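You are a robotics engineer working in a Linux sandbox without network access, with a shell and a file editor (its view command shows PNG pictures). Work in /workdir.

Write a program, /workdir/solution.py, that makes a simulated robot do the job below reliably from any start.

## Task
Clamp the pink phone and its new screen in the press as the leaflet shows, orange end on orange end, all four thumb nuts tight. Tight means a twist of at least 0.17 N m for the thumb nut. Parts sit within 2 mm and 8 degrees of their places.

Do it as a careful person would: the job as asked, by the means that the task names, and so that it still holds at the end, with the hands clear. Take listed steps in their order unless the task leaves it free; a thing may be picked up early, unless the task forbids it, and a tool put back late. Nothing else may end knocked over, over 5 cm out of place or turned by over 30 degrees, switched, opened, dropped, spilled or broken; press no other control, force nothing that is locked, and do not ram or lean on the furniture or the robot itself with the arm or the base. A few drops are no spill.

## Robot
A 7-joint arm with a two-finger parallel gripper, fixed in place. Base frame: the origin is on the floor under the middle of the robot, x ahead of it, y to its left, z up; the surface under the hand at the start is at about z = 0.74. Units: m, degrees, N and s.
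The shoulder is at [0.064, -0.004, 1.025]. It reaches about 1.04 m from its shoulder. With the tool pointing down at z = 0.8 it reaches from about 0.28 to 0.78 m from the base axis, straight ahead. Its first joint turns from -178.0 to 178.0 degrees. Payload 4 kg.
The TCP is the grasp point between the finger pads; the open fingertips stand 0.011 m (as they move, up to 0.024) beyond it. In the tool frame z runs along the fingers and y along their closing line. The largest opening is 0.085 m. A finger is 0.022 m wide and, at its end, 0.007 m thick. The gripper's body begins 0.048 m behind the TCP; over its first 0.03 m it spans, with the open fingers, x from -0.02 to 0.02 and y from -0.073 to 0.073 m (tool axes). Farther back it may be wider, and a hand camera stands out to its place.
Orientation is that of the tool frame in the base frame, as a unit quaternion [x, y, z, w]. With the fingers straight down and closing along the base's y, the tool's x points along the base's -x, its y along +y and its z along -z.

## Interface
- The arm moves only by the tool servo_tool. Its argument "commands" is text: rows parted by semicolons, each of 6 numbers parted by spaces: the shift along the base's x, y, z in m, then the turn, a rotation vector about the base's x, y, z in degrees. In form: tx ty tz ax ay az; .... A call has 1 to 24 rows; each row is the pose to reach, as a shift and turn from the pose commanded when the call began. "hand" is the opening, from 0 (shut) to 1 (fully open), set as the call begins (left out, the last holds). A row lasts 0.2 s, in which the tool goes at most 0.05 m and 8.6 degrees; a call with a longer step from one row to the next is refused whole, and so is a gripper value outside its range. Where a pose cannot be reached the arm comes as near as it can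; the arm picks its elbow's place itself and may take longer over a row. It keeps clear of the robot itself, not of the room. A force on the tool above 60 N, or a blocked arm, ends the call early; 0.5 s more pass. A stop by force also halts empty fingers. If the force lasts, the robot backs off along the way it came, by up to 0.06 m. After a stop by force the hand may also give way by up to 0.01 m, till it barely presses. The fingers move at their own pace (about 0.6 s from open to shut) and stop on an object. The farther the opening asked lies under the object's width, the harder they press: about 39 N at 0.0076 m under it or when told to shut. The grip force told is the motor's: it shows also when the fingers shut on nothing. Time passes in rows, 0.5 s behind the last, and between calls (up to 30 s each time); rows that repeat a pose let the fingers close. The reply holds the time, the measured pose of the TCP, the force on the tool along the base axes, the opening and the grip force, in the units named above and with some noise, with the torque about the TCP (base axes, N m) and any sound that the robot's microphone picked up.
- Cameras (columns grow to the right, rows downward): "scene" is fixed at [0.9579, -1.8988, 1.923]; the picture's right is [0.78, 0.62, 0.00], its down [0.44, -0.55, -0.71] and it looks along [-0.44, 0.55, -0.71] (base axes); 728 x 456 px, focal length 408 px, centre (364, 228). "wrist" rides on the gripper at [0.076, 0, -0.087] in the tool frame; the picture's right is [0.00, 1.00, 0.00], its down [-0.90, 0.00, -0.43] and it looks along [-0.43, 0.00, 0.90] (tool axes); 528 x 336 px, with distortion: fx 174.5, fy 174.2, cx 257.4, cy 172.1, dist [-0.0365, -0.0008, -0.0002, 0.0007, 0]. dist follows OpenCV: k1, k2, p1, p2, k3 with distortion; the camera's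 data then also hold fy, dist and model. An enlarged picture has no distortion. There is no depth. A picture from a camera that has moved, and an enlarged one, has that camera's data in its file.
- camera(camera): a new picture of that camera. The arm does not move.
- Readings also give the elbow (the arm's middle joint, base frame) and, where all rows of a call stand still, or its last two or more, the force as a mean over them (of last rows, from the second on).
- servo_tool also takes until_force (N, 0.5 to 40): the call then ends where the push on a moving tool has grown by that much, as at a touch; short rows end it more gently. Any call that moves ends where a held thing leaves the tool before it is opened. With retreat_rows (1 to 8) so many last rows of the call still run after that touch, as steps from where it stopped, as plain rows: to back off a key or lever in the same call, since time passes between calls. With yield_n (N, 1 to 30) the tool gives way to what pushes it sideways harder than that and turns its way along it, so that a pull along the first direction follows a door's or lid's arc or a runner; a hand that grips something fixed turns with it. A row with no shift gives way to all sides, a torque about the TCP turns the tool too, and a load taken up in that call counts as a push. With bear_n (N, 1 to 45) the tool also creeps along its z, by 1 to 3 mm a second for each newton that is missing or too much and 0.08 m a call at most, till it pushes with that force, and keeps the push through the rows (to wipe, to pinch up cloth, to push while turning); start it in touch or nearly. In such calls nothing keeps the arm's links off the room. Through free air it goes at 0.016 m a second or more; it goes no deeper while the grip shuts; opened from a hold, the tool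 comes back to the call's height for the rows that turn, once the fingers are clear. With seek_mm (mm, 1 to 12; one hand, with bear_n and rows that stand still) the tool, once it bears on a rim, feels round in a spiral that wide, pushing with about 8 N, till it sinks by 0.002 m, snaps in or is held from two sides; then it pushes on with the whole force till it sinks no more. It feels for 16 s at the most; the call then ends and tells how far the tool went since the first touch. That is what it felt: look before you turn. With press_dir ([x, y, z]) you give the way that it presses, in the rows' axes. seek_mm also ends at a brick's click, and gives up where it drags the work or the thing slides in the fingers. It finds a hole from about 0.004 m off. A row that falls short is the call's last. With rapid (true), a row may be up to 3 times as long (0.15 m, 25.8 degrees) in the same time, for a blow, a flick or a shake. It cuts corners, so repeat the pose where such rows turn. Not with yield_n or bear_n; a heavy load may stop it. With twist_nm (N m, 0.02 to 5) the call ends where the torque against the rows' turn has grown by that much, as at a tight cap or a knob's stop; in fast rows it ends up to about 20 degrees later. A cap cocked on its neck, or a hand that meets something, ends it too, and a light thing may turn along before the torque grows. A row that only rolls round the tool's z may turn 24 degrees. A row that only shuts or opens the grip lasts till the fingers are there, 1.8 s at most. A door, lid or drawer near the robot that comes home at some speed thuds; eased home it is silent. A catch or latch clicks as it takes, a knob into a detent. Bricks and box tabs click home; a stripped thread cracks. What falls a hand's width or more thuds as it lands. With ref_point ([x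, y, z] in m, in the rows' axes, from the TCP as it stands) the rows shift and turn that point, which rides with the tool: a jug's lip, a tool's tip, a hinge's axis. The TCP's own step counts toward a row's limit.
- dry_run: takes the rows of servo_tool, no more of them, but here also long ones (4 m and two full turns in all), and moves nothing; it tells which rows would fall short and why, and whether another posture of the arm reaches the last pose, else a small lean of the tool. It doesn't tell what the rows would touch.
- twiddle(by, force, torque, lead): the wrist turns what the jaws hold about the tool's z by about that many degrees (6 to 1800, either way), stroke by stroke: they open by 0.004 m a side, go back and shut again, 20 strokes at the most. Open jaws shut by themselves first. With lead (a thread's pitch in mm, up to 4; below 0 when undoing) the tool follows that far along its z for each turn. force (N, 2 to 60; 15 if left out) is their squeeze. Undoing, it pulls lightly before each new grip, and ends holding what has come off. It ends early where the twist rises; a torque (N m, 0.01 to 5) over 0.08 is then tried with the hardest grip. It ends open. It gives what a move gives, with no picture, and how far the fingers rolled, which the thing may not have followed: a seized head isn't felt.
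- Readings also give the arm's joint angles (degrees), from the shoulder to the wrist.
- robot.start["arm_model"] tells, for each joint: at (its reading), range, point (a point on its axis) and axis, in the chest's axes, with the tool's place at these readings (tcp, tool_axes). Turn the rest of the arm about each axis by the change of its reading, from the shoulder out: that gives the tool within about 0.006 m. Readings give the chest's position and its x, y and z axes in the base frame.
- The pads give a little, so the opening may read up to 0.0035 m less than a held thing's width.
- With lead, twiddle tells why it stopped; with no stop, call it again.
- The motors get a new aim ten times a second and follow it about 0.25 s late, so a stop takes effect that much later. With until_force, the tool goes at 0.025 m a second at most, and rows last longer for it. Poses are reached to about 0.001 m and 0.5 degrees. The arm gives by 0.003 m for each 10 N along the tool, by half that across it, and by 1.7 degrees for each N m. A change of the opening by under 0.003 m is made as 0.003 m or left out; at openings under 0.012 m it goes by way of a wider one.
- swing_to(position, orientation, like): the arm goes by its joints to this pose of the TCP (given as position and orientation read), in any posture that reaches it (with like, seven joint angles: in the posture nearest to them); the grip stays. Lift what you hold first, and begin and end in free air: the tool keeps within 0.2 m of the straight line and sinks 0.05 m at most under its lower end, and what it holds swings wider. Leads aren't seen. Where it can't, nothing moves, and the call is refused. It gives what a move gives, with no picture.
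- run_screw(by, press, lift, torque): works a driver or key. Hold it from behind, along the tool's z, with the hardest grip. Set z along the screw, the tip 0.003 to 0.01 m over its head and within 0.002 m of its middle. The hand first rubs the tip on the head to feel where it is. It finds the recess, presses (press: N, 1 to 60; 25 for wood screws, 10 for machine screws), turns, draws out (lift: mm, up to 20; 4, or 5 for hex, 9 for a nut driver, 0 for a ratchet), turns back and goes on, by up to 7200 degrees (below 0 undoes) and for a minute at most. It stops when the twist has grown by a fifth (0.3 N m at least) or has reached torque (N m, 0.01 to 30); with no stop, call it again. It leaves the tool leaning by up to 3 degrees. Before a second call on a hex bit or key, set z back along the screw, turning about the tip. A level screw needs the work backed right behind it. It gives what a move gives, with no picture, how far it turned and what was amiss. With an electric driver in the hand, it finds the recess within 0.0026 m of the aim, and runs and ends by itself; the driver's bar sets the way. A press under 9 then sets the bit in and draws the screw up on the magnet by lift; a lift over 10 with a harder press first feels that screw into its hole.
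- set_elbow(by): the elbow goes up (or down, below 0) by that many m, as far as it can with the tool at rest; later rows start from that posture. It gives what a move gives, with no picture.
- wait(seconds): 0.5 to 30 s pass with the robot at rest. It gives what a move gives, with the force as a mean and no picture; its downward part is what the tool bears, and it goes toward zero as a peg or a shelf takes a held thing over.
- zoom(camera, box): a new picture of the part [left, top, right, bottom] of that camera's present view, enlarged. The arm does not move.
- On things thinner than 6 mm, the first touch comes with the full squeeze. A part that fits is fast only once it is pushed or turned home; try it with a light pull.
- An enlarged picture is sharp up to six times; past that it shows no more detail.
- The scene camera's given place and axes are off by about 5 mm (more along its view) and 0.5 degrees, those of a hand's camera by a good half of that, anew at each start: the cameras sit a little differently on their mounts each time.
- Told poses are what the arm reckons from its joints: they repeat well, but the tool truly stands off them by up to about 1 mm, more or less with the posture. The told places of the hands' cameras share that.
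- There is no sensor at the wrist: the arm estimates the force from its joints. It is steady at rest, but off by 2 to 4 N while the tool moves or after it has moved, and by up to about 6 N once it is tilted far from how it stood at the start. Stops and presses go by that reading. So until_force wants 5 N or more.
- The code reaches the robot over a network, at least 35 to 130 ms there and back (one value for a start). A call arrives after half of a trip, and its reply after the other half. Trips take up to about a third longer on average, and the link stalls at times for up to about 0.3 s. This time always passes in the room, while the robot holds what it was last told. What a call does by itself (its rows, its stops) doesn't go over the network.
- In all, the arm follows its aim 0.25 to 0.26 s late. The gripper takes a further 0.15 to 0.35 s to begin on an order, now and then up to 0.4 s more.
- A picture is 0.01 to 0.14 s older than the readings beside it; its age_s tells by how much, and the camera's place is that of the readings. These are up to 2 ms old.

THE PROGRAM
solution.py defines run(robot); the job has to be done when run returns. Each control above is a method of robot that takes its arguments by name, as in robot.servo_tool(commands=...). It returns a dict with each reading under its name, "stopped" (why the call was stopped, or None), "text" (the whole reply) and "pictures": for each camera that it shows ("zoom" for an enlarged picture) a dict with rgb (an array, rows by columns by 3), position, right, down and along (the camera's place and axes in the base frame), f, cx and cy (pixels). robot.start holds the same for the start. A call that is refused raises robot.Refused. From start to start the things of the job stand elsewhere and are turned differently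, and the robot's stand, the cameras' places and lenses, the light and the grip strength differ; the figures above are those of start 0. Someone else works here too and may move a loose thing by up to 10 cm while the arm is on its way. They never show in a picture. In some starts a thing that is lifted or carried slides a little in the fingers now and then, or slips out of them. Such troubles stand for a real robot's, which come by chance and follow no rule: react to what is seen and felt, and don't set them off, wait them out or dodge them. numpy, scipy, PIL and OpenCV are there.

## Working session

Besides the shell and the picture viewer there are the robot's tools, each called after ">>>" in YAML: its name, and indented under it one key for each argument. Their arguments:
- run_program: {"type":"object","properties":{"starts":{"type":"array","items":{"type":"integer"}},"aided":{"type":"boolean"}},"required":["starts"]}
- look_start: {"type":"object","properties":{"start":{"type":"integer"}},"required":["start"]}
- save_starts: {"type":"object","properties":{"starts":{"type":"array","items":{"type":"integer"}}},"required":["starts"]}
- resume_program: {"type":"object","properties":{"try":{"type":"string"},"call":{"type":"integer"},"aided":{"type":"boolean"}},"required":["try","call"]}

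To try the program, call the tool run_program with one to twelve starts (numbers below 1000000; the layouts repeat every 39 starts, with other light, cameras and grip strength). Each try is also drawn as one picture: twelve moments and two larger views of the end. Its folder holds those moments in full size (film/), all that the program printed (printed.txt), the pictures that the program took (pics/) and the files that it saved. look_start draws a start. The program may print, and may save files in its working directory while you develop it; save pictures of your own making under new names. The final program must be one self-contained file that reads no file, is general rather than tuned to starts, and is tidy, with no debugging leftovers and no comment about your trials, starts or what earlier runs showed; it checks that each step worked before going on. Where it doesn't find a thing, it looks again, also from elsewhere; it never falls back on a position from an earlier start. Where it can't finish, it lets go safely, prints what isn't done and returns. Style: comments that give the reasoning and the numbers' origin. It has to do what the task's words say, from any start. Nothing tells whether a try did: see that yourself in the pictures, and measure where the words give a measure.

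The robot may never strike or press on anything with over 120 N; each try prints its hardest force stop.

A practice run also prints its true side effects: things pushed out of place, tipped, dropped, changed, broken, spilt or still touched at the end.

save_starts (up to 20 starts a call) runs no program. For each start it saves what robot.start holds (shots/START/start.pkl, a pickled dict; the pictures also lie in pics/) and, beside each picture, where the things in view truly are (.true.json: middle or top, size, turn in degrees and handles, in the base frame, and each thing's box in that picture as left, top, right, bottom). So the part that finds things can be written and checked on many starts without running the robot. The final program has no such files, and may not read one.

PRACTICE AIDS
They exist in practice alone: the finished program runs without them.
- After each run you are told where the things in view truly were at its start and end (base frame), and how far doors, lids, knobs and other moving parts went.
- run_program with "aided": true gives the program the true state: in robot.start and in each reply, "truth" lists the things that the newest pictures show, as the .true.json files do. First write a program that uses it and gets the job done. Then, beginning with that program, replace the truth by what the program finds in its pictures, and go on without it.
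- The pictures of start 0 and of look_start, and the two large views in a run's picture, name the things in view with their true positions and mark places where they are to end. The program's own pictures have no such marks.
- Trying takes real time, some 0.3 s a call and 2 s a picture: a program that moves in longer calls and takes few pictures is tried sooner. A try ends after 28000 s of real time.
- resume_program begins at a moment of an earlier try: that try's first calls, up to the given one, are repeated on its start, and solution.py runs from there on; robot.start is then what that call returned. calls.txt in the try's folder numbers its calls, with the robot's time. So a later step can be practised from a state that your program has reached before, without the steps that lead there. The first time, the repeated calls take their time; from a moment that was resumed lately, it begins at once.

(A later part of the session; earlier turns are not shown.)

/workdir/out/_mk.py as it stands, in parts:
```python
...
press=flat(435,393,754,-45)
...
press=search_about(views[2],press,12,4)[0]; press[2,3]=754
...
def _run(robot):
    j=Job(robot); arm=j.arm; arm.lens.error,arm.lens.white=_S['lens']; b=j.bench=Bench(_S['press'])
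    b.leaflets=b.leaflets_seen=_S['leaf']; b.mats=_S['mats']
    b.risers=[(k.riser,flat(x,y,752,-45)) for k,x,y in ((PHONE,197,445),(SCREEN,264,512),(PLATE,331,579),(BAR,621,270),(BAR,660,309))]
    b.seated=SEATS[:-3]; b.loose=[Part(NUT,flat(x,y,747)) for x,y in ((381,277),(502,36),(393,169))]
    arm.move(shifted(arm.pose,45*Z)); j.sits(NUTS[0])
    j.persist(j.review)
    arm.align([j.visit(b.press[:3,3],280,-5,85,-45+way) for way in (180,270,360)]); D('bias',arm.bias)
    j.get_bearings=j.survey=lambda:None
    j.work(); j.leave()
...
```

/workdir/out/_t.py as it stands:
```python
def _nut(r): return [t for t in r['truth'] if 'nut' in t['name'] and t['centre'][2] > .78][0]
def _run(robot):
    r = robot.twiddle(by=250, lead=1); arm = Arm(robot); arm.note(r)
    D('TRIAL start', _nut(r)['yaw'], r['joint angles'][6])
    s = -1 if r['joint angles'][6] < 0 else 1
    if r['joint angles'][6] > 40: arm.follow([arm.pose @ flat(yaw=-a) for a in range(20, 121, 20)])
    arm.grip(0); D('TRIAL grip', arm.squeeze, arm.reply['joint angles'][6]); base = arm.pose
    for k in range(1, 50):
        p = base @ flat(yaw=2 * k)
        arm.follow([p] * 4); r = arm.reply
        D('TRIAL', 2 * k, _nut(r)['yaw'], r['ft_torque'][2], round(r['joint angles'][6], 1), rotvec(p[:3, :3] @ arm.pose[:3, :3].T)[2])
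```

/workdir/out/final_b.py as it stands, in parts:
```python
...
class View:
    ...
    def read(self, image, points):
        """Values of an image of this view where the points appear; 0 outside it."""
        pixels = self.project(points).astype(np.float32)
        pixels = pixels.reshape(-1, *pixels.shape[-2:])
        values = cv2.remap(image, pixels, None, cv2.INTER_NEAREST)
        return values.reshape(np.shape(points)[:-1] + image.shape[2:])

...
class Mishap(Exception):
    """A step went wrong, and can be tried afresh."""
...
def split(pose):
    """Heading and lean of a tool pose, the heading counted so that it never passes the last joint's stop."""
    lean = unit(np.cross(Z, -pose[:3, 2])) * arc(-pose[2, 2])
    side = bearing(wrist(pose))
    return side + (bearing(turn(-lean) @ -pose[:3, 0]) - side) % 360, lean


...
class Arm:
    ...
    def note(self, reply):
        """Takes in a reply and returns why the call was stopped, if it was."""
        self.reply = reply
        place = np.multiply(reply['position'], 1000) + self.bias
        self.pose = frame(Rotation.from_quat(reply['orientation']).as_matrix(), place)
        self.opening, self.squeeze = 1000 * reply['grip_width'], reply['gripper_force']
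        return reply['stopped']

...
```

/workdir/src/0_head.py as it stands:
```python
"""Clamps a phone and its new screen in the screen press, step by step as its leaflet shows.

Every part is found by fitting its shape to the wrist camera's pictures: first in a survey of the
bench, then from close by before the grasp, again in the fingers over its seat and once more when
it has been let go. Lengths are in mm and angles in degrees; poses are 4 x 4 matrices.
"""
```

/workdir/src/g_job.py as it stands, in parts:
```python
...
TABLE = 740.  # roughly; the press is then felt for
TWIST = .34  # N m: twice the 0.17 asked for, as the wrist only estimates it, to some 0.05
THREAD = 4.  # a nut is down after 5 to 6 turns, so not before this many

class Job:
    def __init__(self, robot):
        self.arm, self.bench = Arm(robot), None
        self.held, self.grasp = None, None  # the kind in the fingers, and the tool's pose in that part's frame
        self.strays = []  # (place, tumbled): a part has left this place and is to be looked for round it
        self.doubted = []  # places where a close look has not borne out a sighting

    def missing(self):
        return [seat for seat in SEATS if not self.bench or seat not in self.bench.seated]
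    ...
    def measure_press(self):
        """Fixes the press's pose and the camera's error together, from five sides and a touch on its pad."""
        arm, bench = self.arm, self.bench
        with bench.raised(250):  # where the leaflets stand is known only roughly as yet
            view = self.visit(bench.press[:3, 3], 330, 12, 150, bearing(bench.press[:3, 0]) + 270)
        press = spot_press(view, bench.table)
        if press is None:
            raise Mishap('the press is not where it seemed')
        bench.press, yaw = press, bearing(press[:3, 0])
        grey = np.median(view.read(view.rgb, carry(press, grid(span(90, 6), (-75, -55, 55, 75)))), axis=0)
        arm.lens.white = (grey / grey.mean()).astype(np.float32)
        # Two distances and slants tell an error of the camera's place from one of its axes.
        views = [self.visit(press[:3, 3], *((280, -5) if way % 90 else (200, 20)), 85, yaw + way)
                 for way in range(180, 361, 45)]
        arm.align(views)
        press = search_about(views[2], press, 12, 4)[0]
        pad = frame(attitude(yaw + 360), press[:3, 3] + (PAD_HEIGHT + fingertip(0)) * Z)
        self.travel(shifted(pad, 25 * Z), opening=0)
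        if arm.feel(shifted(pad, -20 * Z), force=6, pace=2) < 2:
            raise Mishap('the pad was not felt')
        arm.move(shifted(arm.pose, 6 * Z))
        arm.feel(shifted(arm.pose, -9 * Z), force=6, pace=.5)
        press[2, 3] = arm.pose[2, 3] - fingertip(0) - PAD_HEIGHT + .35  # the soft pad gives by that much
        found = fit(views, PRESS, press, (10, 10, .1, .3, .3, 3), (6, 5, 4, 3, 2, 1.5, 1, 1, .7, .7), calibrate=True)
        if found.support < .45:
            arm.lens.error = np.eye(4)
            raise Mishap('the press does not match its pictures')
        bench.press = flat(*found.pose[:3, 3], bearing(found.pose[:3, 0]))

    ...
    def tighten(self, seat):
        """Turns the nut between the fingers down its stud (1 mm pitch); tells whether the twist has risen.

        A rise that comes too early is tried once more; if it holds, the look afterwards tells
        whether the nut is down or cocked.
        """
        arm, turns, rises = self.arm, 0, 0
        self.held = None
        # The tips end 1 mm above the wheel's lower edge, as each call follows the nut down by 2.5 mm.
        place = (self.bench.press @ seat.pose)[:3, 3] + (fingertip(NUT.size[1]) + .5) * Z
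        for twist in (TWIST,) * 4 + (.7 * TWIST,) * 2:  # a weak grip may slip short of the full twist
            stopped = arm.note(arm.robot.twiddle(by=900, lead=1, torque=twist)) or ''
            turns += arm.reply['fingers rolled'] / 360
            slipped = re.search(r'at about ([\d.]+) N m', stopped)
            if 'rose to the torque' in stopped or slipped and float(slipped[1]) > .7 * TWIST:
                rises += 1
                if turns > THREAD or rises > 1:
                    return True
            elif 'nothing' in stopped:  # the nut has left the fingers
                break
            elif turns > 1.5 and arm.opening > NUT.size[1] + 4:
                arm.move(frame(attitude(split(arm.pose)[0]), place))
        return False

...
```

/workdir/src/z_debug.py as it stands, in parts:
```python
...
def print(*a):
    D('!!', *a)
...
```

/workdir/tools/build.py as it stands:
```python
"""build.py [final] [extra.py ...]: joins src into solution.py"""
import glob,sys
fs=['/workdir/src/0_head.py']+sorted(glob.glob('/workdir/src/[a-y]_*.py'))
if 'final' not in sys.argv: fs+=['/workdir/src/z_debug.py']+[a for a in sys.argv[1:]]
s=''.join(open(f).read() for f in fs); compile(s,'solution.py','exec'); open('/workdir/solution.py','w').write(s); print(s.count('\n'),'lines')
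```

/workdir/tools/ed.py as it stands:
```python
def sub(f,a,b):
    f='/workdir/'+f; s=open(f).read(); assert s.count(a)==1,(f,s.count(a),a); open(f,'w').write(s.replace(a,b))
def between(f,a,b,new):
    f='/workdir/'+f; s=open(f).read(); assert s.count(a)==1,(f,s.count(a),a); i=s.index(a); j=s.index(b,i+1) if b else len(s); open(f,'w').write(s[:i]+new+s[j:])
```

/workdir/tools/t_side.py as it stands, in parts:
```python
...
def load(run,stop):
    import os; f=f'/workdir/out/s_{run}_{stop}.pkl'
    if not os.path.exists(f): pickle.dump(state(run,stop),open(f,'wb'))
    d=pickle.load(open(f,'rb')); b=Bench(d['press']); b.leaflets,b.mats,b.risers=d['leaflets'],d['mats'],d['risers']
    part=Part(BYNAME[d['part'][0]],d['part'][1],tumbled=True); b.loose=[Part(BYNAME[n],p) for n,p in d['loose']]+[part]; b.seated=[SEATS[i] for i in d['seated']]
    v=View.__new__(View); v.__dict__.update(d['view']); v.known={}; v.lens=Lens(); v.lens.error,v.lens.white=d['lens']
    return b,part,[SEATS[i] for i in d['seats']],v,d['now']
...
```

```bash
cd /workdir; python3 - <<'E'
import pickle,glob,numpy as np
out=[]
for f in sorted(glob.glob('/workdir/runs/0[2-4]*/log.pkl')):
    L=pickle.load(open(f,'rb'))
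    F=[o['gripper_force'] for n,kw,o in L[:30] if isinstance(o,dict) and o.get('grip_width',1)<.002]
    if F and np.median(F)<22.1 and any(l[0]=='twiddle' for l in L):
        s=''
        for n,kw,o in L:
            if n=='twiddle' and isinstance(o,dict) and kw['by']>0:
                st=o['stopped'] or ''
                s+=' %d/%d%s%s'%(o['fingers rolled'],o['strokes'],'' if kw.get('torque')==.34 else '*', ' OK|' if 'rose to' in st else (' '+st[-16:]+'|') if st else '')
        out.append((np.median(F),f.split('/')[-2],np.round(F,1)[:5].tolist(),s))
for o in sorted(out)[:14]: print(*o[1:])
E
grep -n "squeeze" src/*.py | cut -c1-140
```

```text
045_start210 [17.1, 17.1, 16.7, 16.6, 16.7]  840/6 890/6 360/5 t about 0.32 N m| 810/6 900/6 541/7 256/5 t about 0.32 N m| 900/6 900/6 650/6 t about 0.28 N m| 820/6 900/6 720/6 320/4 OK|
020_start18 [16.7, 16.7, 17.0, 17.2, 16.8]  900/6 900/6 410/5 OK| 890/6 900/6 500/5 t about 0.28 N m| 900/6 900/6 242/5 OK| 820/6 900/6 319/4 t about 0.32 N m|
037_start121 [17.0, 17.2, 17.3, 17.3, 16.9]  900/6 900/6 239/4 t about 0.31 N m| 900/6 900/6 607/7 OK| 900/6 900/6 380/5 t about 0.29 N m| 900/6 900/6 573/9 OK|
034_start86 [17.2, 17.6, 17.4, 17.7, 17.1]  810/6 900/6 384/5 OK| 830/6 900/6 372/6 OK| 900/6 900/6 359/4 t about 0.32 N m| 900/6 900/6 239/4 t about 0.29 N m|
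033_start50 [18.5, 17.7, 17.9, 17.6, 18.2]  790/5 900/6 320/4 OK| 900/6 900/6 222/5 OK| 830/6 900/6 296/4 OK| 900/6 900/6 243/4 OK|
037_start122 [18.4, 18.5, 19.2, 17.9, 19.1]  900/6 900/6 740/7 418/5 t about 0.30 N m| 900/6 900/6 275/4 t about 0.32 N m| 900/6 900/6 279/4 t about 0.29 N m| 900/6 900/6 346/4 OK|
034_start87 [18.8, 19.2, 19.6, 19.2, 19.4]  900/6 900/6 242/5 OK| 900/6 900/6 278/4 OK| 890/6 900/6 244/5 OK| 900/6 810/6 322/4 OK|
040_start205 [19.3]  900/6 800/5 420/6  shut on nothing|
020_start5 [19.6, 19.5, 19.8, 19.3, 19.2]  900/6 900/6 244/4 OK| 900/6 900/6 228/5 OK| 900/6 900/6 239/4 OK| 900/6 800/5 321/5 OK|
034_start104 [20.0, 20.0, 20.2, 19.7, 19.7]  900/6 900/6 243/4 OK| 800/5 900/6 322/4 OK| 780/5 900/6 399/5 OK| 820/6 900/6 322/5 OK|
021_start4 [20.1, 19.9, 20.3, 20.2, 20.5]  900/6 900/6 244/5 OK| 900/6 900/6 499/9 OK| 880/6 900/6 229/4 t about 0.32 N m| 850/6 900/6 296/4 OK|
020_start4 [20.3, 19.9, 20.3, 20.2, 20.5]  900/6 900/6 479/8 OK|
032_start35 [20.5, 20.1, 20.0, 20.3, 20.5]  900/6 900/6 232/5 OK| 820/6 900/6 687/8 OK| 900/6 900/6 550/5 OK| 900/6 900/6 232/4 OK|
037_start95 [20.0, 20.6, 21.0, 20.8, 20.4]  900/6 900/6 249/4 OK| 900/6 900/6 233/4 OK| 900/6 900/6 234/4 OK| 900/6 760/5 483/7 OK|
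src/e_arm.py:93:        self.opening, self.squeeze = 1000 * reply['grip_width'], reply['gripper_force']
src/g_job.py:54:            if not self.held or arm.squeeze > 5:  # no slip, so something unseen may be in the way
src/g_job.py:256:            if 2 < arm.squeeze < 10:  # the fingers are on it, but have stopped before they press
src/g_job.py:260:        return arm.squeeze > 8 and abs(arm.opening - width) < 3.5
src/g_job.py:400:            if self.arm.squeeze > 5:
src/g_job.py:422:        if self.held and arm.squeeze < 5:
src/g_job.py:485:        if self.held and self.arm.squeeze > 5:
src/z_debug.py:53:wrap(Job, 'take', lambda r, j, p, s, v: D(' took', p.kind.name, 'lean %.0f' % arc(-j.arm.pose[2, 2]), 'pitch %.0f' % arc(-
```

```bash
cd /workdir; python3 - <<'E'
exec(open('tools/ed.py').read())
f='src/g_job.py'
sub(f,'''TWIST = .34  # N m: twice the 0.17 asked for, as the wrist only estimates it, to some 0.05
''','''TIGHT = .17 + .05  # N m: what the task asks for, and the error of the wrist's estimate
''')
sub(f,'''        self.doubted = []  # places where a close look has not borne out a sighting
''','''        self.doubted = []  # places where a close look has not borne out a sighting
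        self.twist = TIGHT  # what the nuts get; more once the grip's strength is known
''')
sub(f,'''            raise Mishap('the pad was not felt')
''','''            raise Mishap('the pad was not felt')
        # On a nut the pads hold 0.014 N m for each newton of this empty grip; if they slip, they jolt the press.
        self.twist = float(np.clip(.012 * arm.squeeze, TIGHT + .03, TIGHT + .12))
''')
sub(f,'''        for twist in (TWIST,) * 4 + (.7 * TWIST,) * 2:  # a weak grip may slip short of the full twist
            stopped = arm.note(arm.robot.twiddle(by=900, lead=1, torque=twist)) or ''
''','''        for _ in range(6):
            stopped = arm.note(arm.robot.twiddle(by=900, lead=1, torque=self.twist)) or ''
''')
sub(f,'''float(slipped[1]) > .7 * TWIST''','''float(slipped[1]) > TIGHT''')
E
grep -n TWIST src/*.py
sed -i "s/b.seated=SEATS\[:-3\]; b.loose=\[Part(NUT,flat(x,y,747)) for x,y in ((381,277),(502,36),(393,169))\]/b.seated=SEATS[:-2]; j.twist=.253; b.loose=[Part(NUT,flat(x,y,747)) for x,y in ((502,36),(393,169))]/; s/arm.move(shifted(arm.pose,45\*Z)); j.sits(NUTS\[0\])/j.sits(NUTS[2])/" out/_mk.py; tail -9 out/_mk.py | cut -c1-200; python3 out/_mk.py && python3 tools/build.py out/_t.py
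```

```text
    b.leaflets=b.leaflets_seen=_S['leaf']; b.mats=_S['mats']
    b.risers=[(k.riser,flat(x,y,752,-45)) for k,x,y in ((PHONE,197,445),(SCREEN,264,512),(PLATE,331,579),(BAR,621,270),(BAR,660,309))]
    b.seated=SEATS[:-2]; j.twist=.253; b.loose=[Part(NUT,flat(x,y,747)) for x,y in ((502,36),(393,169))]
    j.sits(NUTS[2])
    j.persist(j.review)
    arm.align([j.visit(b.press[:3,3],280,-5,85,-45+way) for way in (180,270,360)]); D('bias',arm.bias)
    j.get_bearings=j.survey=lambda:None
    j.work(); j.leave()
'''%base64.b64encode(zlib.compress(pickle.dumps(S))))
0.7582684388499297 [432.97278041 391.67373868 754.22897436] [2.53106583 0.04481873 3.37189597]
2 530
1930 lines
```

>>> resume_program:
  try: "049_start219"
  call: 298
  aided: true

```text
start 219: the program ran to its end; ended at 1303 s after 114 calls; force stops 0; side effects: none; picture: runs/058_start219/film.png
truly, at the start (base frame, m): corner block middle [0.541, 0.289, 0.754], turned -20.0 degrees; corner block middle [0.286, 0.358, 0.749], turned -146.0 degrees; corner block middle [0.643, 0.13, 0.752], turned 133.0 degrees; corner block middle [0.617, 0.184, 0.754], turned 34.0 degrees; open pink phone middle [0.197, 0.445, 0.755], turned -45.0 degrees; new glass screen middle [0.264, 0.512, 0.753], turned -45.0 degrees; pressure plate middle [0.331, 0.579, 0.757], turned -45.0 degrees; clamp bar middle [0.621, 0.27, 0.756], turned -45.0 degrees; clamp bar middle [0.66, 0.309, 0.756], turned -45.0 degrees; spring buffer middle [0.306, 0.326, 0.745], turned 47.0 degrees; spring buffer middle [0.562, 0.13, 0.75], turned -28.0 degrees; spring buffer middle [0.261, 0.319, 0.745], turned -2.0 degrees; thumb nut middle [0.381, 0.277, 0.747], turned -149.0 degrees; thumb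 nut middle [0.502, 0.036, 0.747], turned -154.0 degrees; thumb nut middle [0.432, 0.239, 0.75], turned 78.0 degrees; thumb nut middle [0.393, 0.169, 0.747], turned 33.0 degrees
truly, at the end (base frame, m): corner block middle [0.459, 0.324, 0.764], turned -135.0 degrees; corner block middle [0.504, 0.369, 0.764], turned -46.0 degrees; corner block middle [0.411, 0.46, 0.764], turned 45.0 degrees; pressure plate middle [0.435, 0.392, 0.774], turned -44.0 degrees; clamp bar middle [0.461, 0.367, 0.783], turned 45.0 degrees; clamp bar middle [0.41, 0.417, 0.783], turned 45.0 degrees; spring buffer middle [0.428, 0.333, 0.792], turned -5.0 degrees; thumb nut middle [0.376, 0.383, 0.804], turned -33.0 degrees; thumb nut middle [0.442, 0.45, 0.804], turned -35.0 degrees; thumb nut middle [0.494, 0.4, 0.804], turned -163.0 degrees; thumb nut middle [0.428, 0.333, 0.804], turned 145.0 degrees; screen press base middle [0.435, 0.392, 0.772], turned -45.0 degrees; clamp parts board middle [0.575, 0.224, 0.746], turned -45.0 degrees; screen parts board middle [0.264, 0.512, 0.746], turned -45.0 degrees; press leaflet middle [0.633, 0.558, 0.873], turned -44.0 degrees
cpu 16 mishaps 4 []
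```

```bash
cd /workdir; cut -c1-170 runs/058_start219/dev.txt | grep -v -E 'hand kept| press \[' | head -70
```

```text
[1]  SITS thumb nut True 0.91 [ 0.01 -1.56  0.31] err [-1.7  0.8  0.2] tilt 0/0
[3]  SITS buffer True 0.97 [-0.12 -0.37  0.39] err [-1.3 -0.6 -0.1] tilt 0/0
[7]  SITS buffer False 0.19 [0.18 0.04 4.27] err [-11.7 -10.   -2.1] tilt 0/90
[11] !! A buffer has left its stud.
[17] bias [-0.63 -0.51  0.  ]
[20] !! A step has failed: the buffer is not where it was.
[23] stock [(uffer,73,37,-34)] mats 530 leaf [[-186, 159, 234, 166], [474, 158, 618, 161]]
[26]  locate buffer 1 0.91 raw z 0.00 tilt 91.76 err [-1.8  0.   1.9] tilt 88/90
[28]  locate buffer 2 0.79 raw z 0.00 tilt 89.13 err [-1.8 -0.   1.1] tilt 89/90
[31]  took buffer lean 22 pitch 70 [ 0.   -0.   22.73] 15.20 18.50 [49 55  0 67 10 78 -3]
[36] !! A step has failed: the buffer has to be taken anew.
[39]  locate buffer 1 0.94 raw z 0.00 tilt 88.38 err [-1.4 -0.3  3.3] tilt 88/90
[42]  locate buffer 2 0.83 raw z 0.00 tilt 88.63 err [-1.7 -0.6  0.7] tilt 89/90
[45]  locate buffer 2 0.79 raw z 0.00 tilt 89.07 err [-0.9 -1.   2.3] tilt 89/90
[48]  took buffer lean 49 pitch 40 [-3.7  -0.   22.12] 14.80 18.40 [ -1  52 -12 128  48 -41   6]
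[53] !! A step has failed: the buffer has to be taken anew.
[56]  locate buffer 1 0.90 raw z 1.78 tilt 176.24 err [-1.6 -0.7  0.2] tilt 0/0
[58]  locate buffer 2 0.89 raw z 0.19 tilt 0.92 err [-1.7 -0.8  0.2] tilt 0/0
[61]  took buffer lean 0 pitch 0 [ 0.22  0.   21.17] 15.60 17.10 [ 29  41   6 105  -7  34 -74]
[66]  set_in True [-0.12 -0.5   0.88] [ 0.03 -0.14  0.19] F [0.5, 0.6, 1.1]
[69]  SITS buffer True 0.93 [ 0.46 -0.85 -0.45] err [-2.7 -0.  -0.1] tilt 0/0
[72]  locate thumb nut 1 0.96 raw z 1.48 tilt 4.05 err [-1.4 -0.8  0.2] tilt 0/0
[74]  locate thumb nut 2 0.87 raw z 0.51 tilt 1.31 err [-1.5 -0.7  0.2] tilt 0/0
[77]  took thumb nut lean 0 pitch 0 [ 0.48 -0.   20.27] 24.00 18.10 [ 10  41   8 107 -10  33 -55]
[82]  set_in True [0.15 0.   5.49] [ 0.04 -0.13 -0.33] F [-0.6, 1.2, 1.2]
[83]   twiddle 800.00 5 [440.77 449.99 828.1 ] [-0.5, -0.3, -0.4]
[85]   twiddle 900.00 6 [440.27 450.09 825.3 ] [-0.6, 0.5, -0.5]
[87]   stopped twiddle the twist at the wrist rose to the torque asked for
[87]   twiddle 322.00 4 [440.37 449.49 828.2 ] [-0.2, 0.7, -0.5]
[89]  SITS thumb nut True 0.88 [ 0.26 -1.09  0.45] err [-1.3  0.4  0.2] tilt 0/0
[91]  SITS buffer True 0.96 [ 0.74 -0.59  1.65] err [-2.7 -0.  -0.1] tilt 0/0
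[94]  locate thumb nut 1 0.93 raw z 1.22 tilt 5.48 err [-1.7 -0.7  0.2] tilt 0/0
[96]  locate thumb nut 2 0.74 raw z -0.04 tilt 1.60 err [-1.6 -0.5  0.2] tilt 0/0
[98]  locate thumb nut 2 0.77 raw z -0.36 tilt 1.42 err [-1.5 -0.5  0.2] tilt 0/0
[101]  took thumb nut lean 0 pitch 0 [ 0.27  0.   19.97] 23.20 17.20 [ 20  36  -9 120  13  24   6]
[106]  set_in True [-0.02 -0.07  5.43] [-0.1  -0.04 -0.02] F [-1.0, -0.9, 0.9]
[107]   twiddle 900.00 6 [425.77 332.79 826.6 ] [-0.4, -0.3, 0.2]
[109]   twiddle 900.00 6 [425.67 332.89 826.2 ] [0.2, 0.5, -0.1]
[111]   stopped twiddle the twist at the wrist rose to the torque asked for
[111]   twiddle 213.00 4 [425.57 332.29 829.  ] [-0.3, 0.1, 0.4]
[113]  SITS thumb nut True 0.92 [ 1.06 -0.79  0.54] err [-2.7 -0.   0.2] tilt 0/0
```

```bash
cd /workdir; python3 tools/build.py final; cp solution.py out/final_c.py; diff out/final_b.py out/final_c.py; awk 'length>120' solution.py | wc -l; python3 -m pyflakes solution.py 2>/dev/null | head
```

```text
1829 lines
1137c1137
<     def built(self):
---
>     def built(self, but=None):
1139c1139,1140
<         return [(PRESS, self.press)] + [(seat.kind.shape, self.press @ seat.pose) for seat in self.seated]
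---
>         parts = [(seat.kind.shape, self.press @ seat.pose) for seat in self.seated if seat is not but]
>         return [(PRESS, self.press)] + parts
1333a1335,1336
> BUFFERS = [Seat(BUFFER, *stud, 32.7, 0, guided=16.7) for stud in STUDS]
> NUTS = [Seat(NUT, *stud, 43, 0, guided=6.4) for stud in STUDS]
1340,1341c1343,1344
<     [Seat(BUFFER, *stud, 32.7, 0, guided=16.7) for stud in STUDS],
<     *([Seat(NUT, *STUDS[k], 43, 0, guided=6.4)] for k in (0, 2, 1, 3)))
---
>     BUFFERS,
>     *([NUTS[k]] for k in (0, 2, 1, 3)))
1344c1347
< TWIST = .34  # N m: twice the 0.17 asked for, as the wrist only estimates it, to some 0.05
---
> TIGHT = .17 + .05  # N m: what the task asks for, and the error of the wrist's estimate
1353a1357
>         self.twist = TIGHT  # what the nuts get; more once the grip's strength is known
1429a1434,1435
>         # On a nut the pads hold 0.014 N m for each newton of this empty grip; if they slip, they jolt the press.
>         self.twist = float(np.clip(.012 * arm.squeeze, TIGHT + .03, TIGHT + .12))
1707,1708c1713,1714
<         for twist in (TWIST,) * 4 + (.7 * TWIST,) * 2:  # a weak grip may slip short of the full twist
<             stopped = arm.note(arm.robot.twiddle(by=900, lead=1, torque=twist)) or ''
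---
>         for _ in range(6):
>             stopped = arm.note(arm.robot.twiddle(by=900, lead=1, torque=self.twist)) or ''
1711c1717
<             if 'rose to the torque' in stopped or slipped and float(slipped[1]) > .7 * TWIST:
---
>             if 'rose to the torque' in stopped or slipped and float(slipped[1]) > TIGHT:
1736c1742
<             found = fit(views, kind.shape, pose, (.5, .5, 2, 1, 1, 1), (2, 1.2, .7, .7), bench.built())
---
>             found = fit(views, kind.shape, pose, (.5, .5, 2, 1, 1, 1), (2, 1.2, .7, .7), bench.built(but=seat))
1772a1779,1790
>     def review(self):
>         """Tightening a nut may jolt a buffer off another stud; such a one is put on the list again."""
>         bench = self.bench
>         for seat, nut in zip(BUFFERS, NUTS):
>             if seat in bench.seated and nut not in bench.seated:
>                 # From over the middle the studs are seen at 20 degrees, so that a buffer's height shows.
>                 self.travel(bench.vantage(carry(bench.press, STUD_TIP * Z), 150, 0, self.arm.pose))
>                 if not (self.sits(seat) or self.press_has_moved() and self.sits(seat)):
>                     print('A buffer has left its stud.')
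>                     bench.seated.remove(seat)
>                     bench.loose.append(Part(BUFFER, bench.press @ seat.pose, tumbled=True))
> 
1790,1792c1808,1812
<         for step in STEPS:
<             for _ in step:
<                 self.persist(self.mount, [seat for seat in step if seat in self.missing()], tries=12)
---
>         while missing := self.missing():  # it ends: each round seats a part, and only four lead to a review
>             step = next(step for step in STEPS if missing[0] in step)
>             self.persist(self.mount, [seat for seat in step if seat in missing], tries=12)
>             if step[0].kind is NUT:
>                 self.persist(self.review)
0
```

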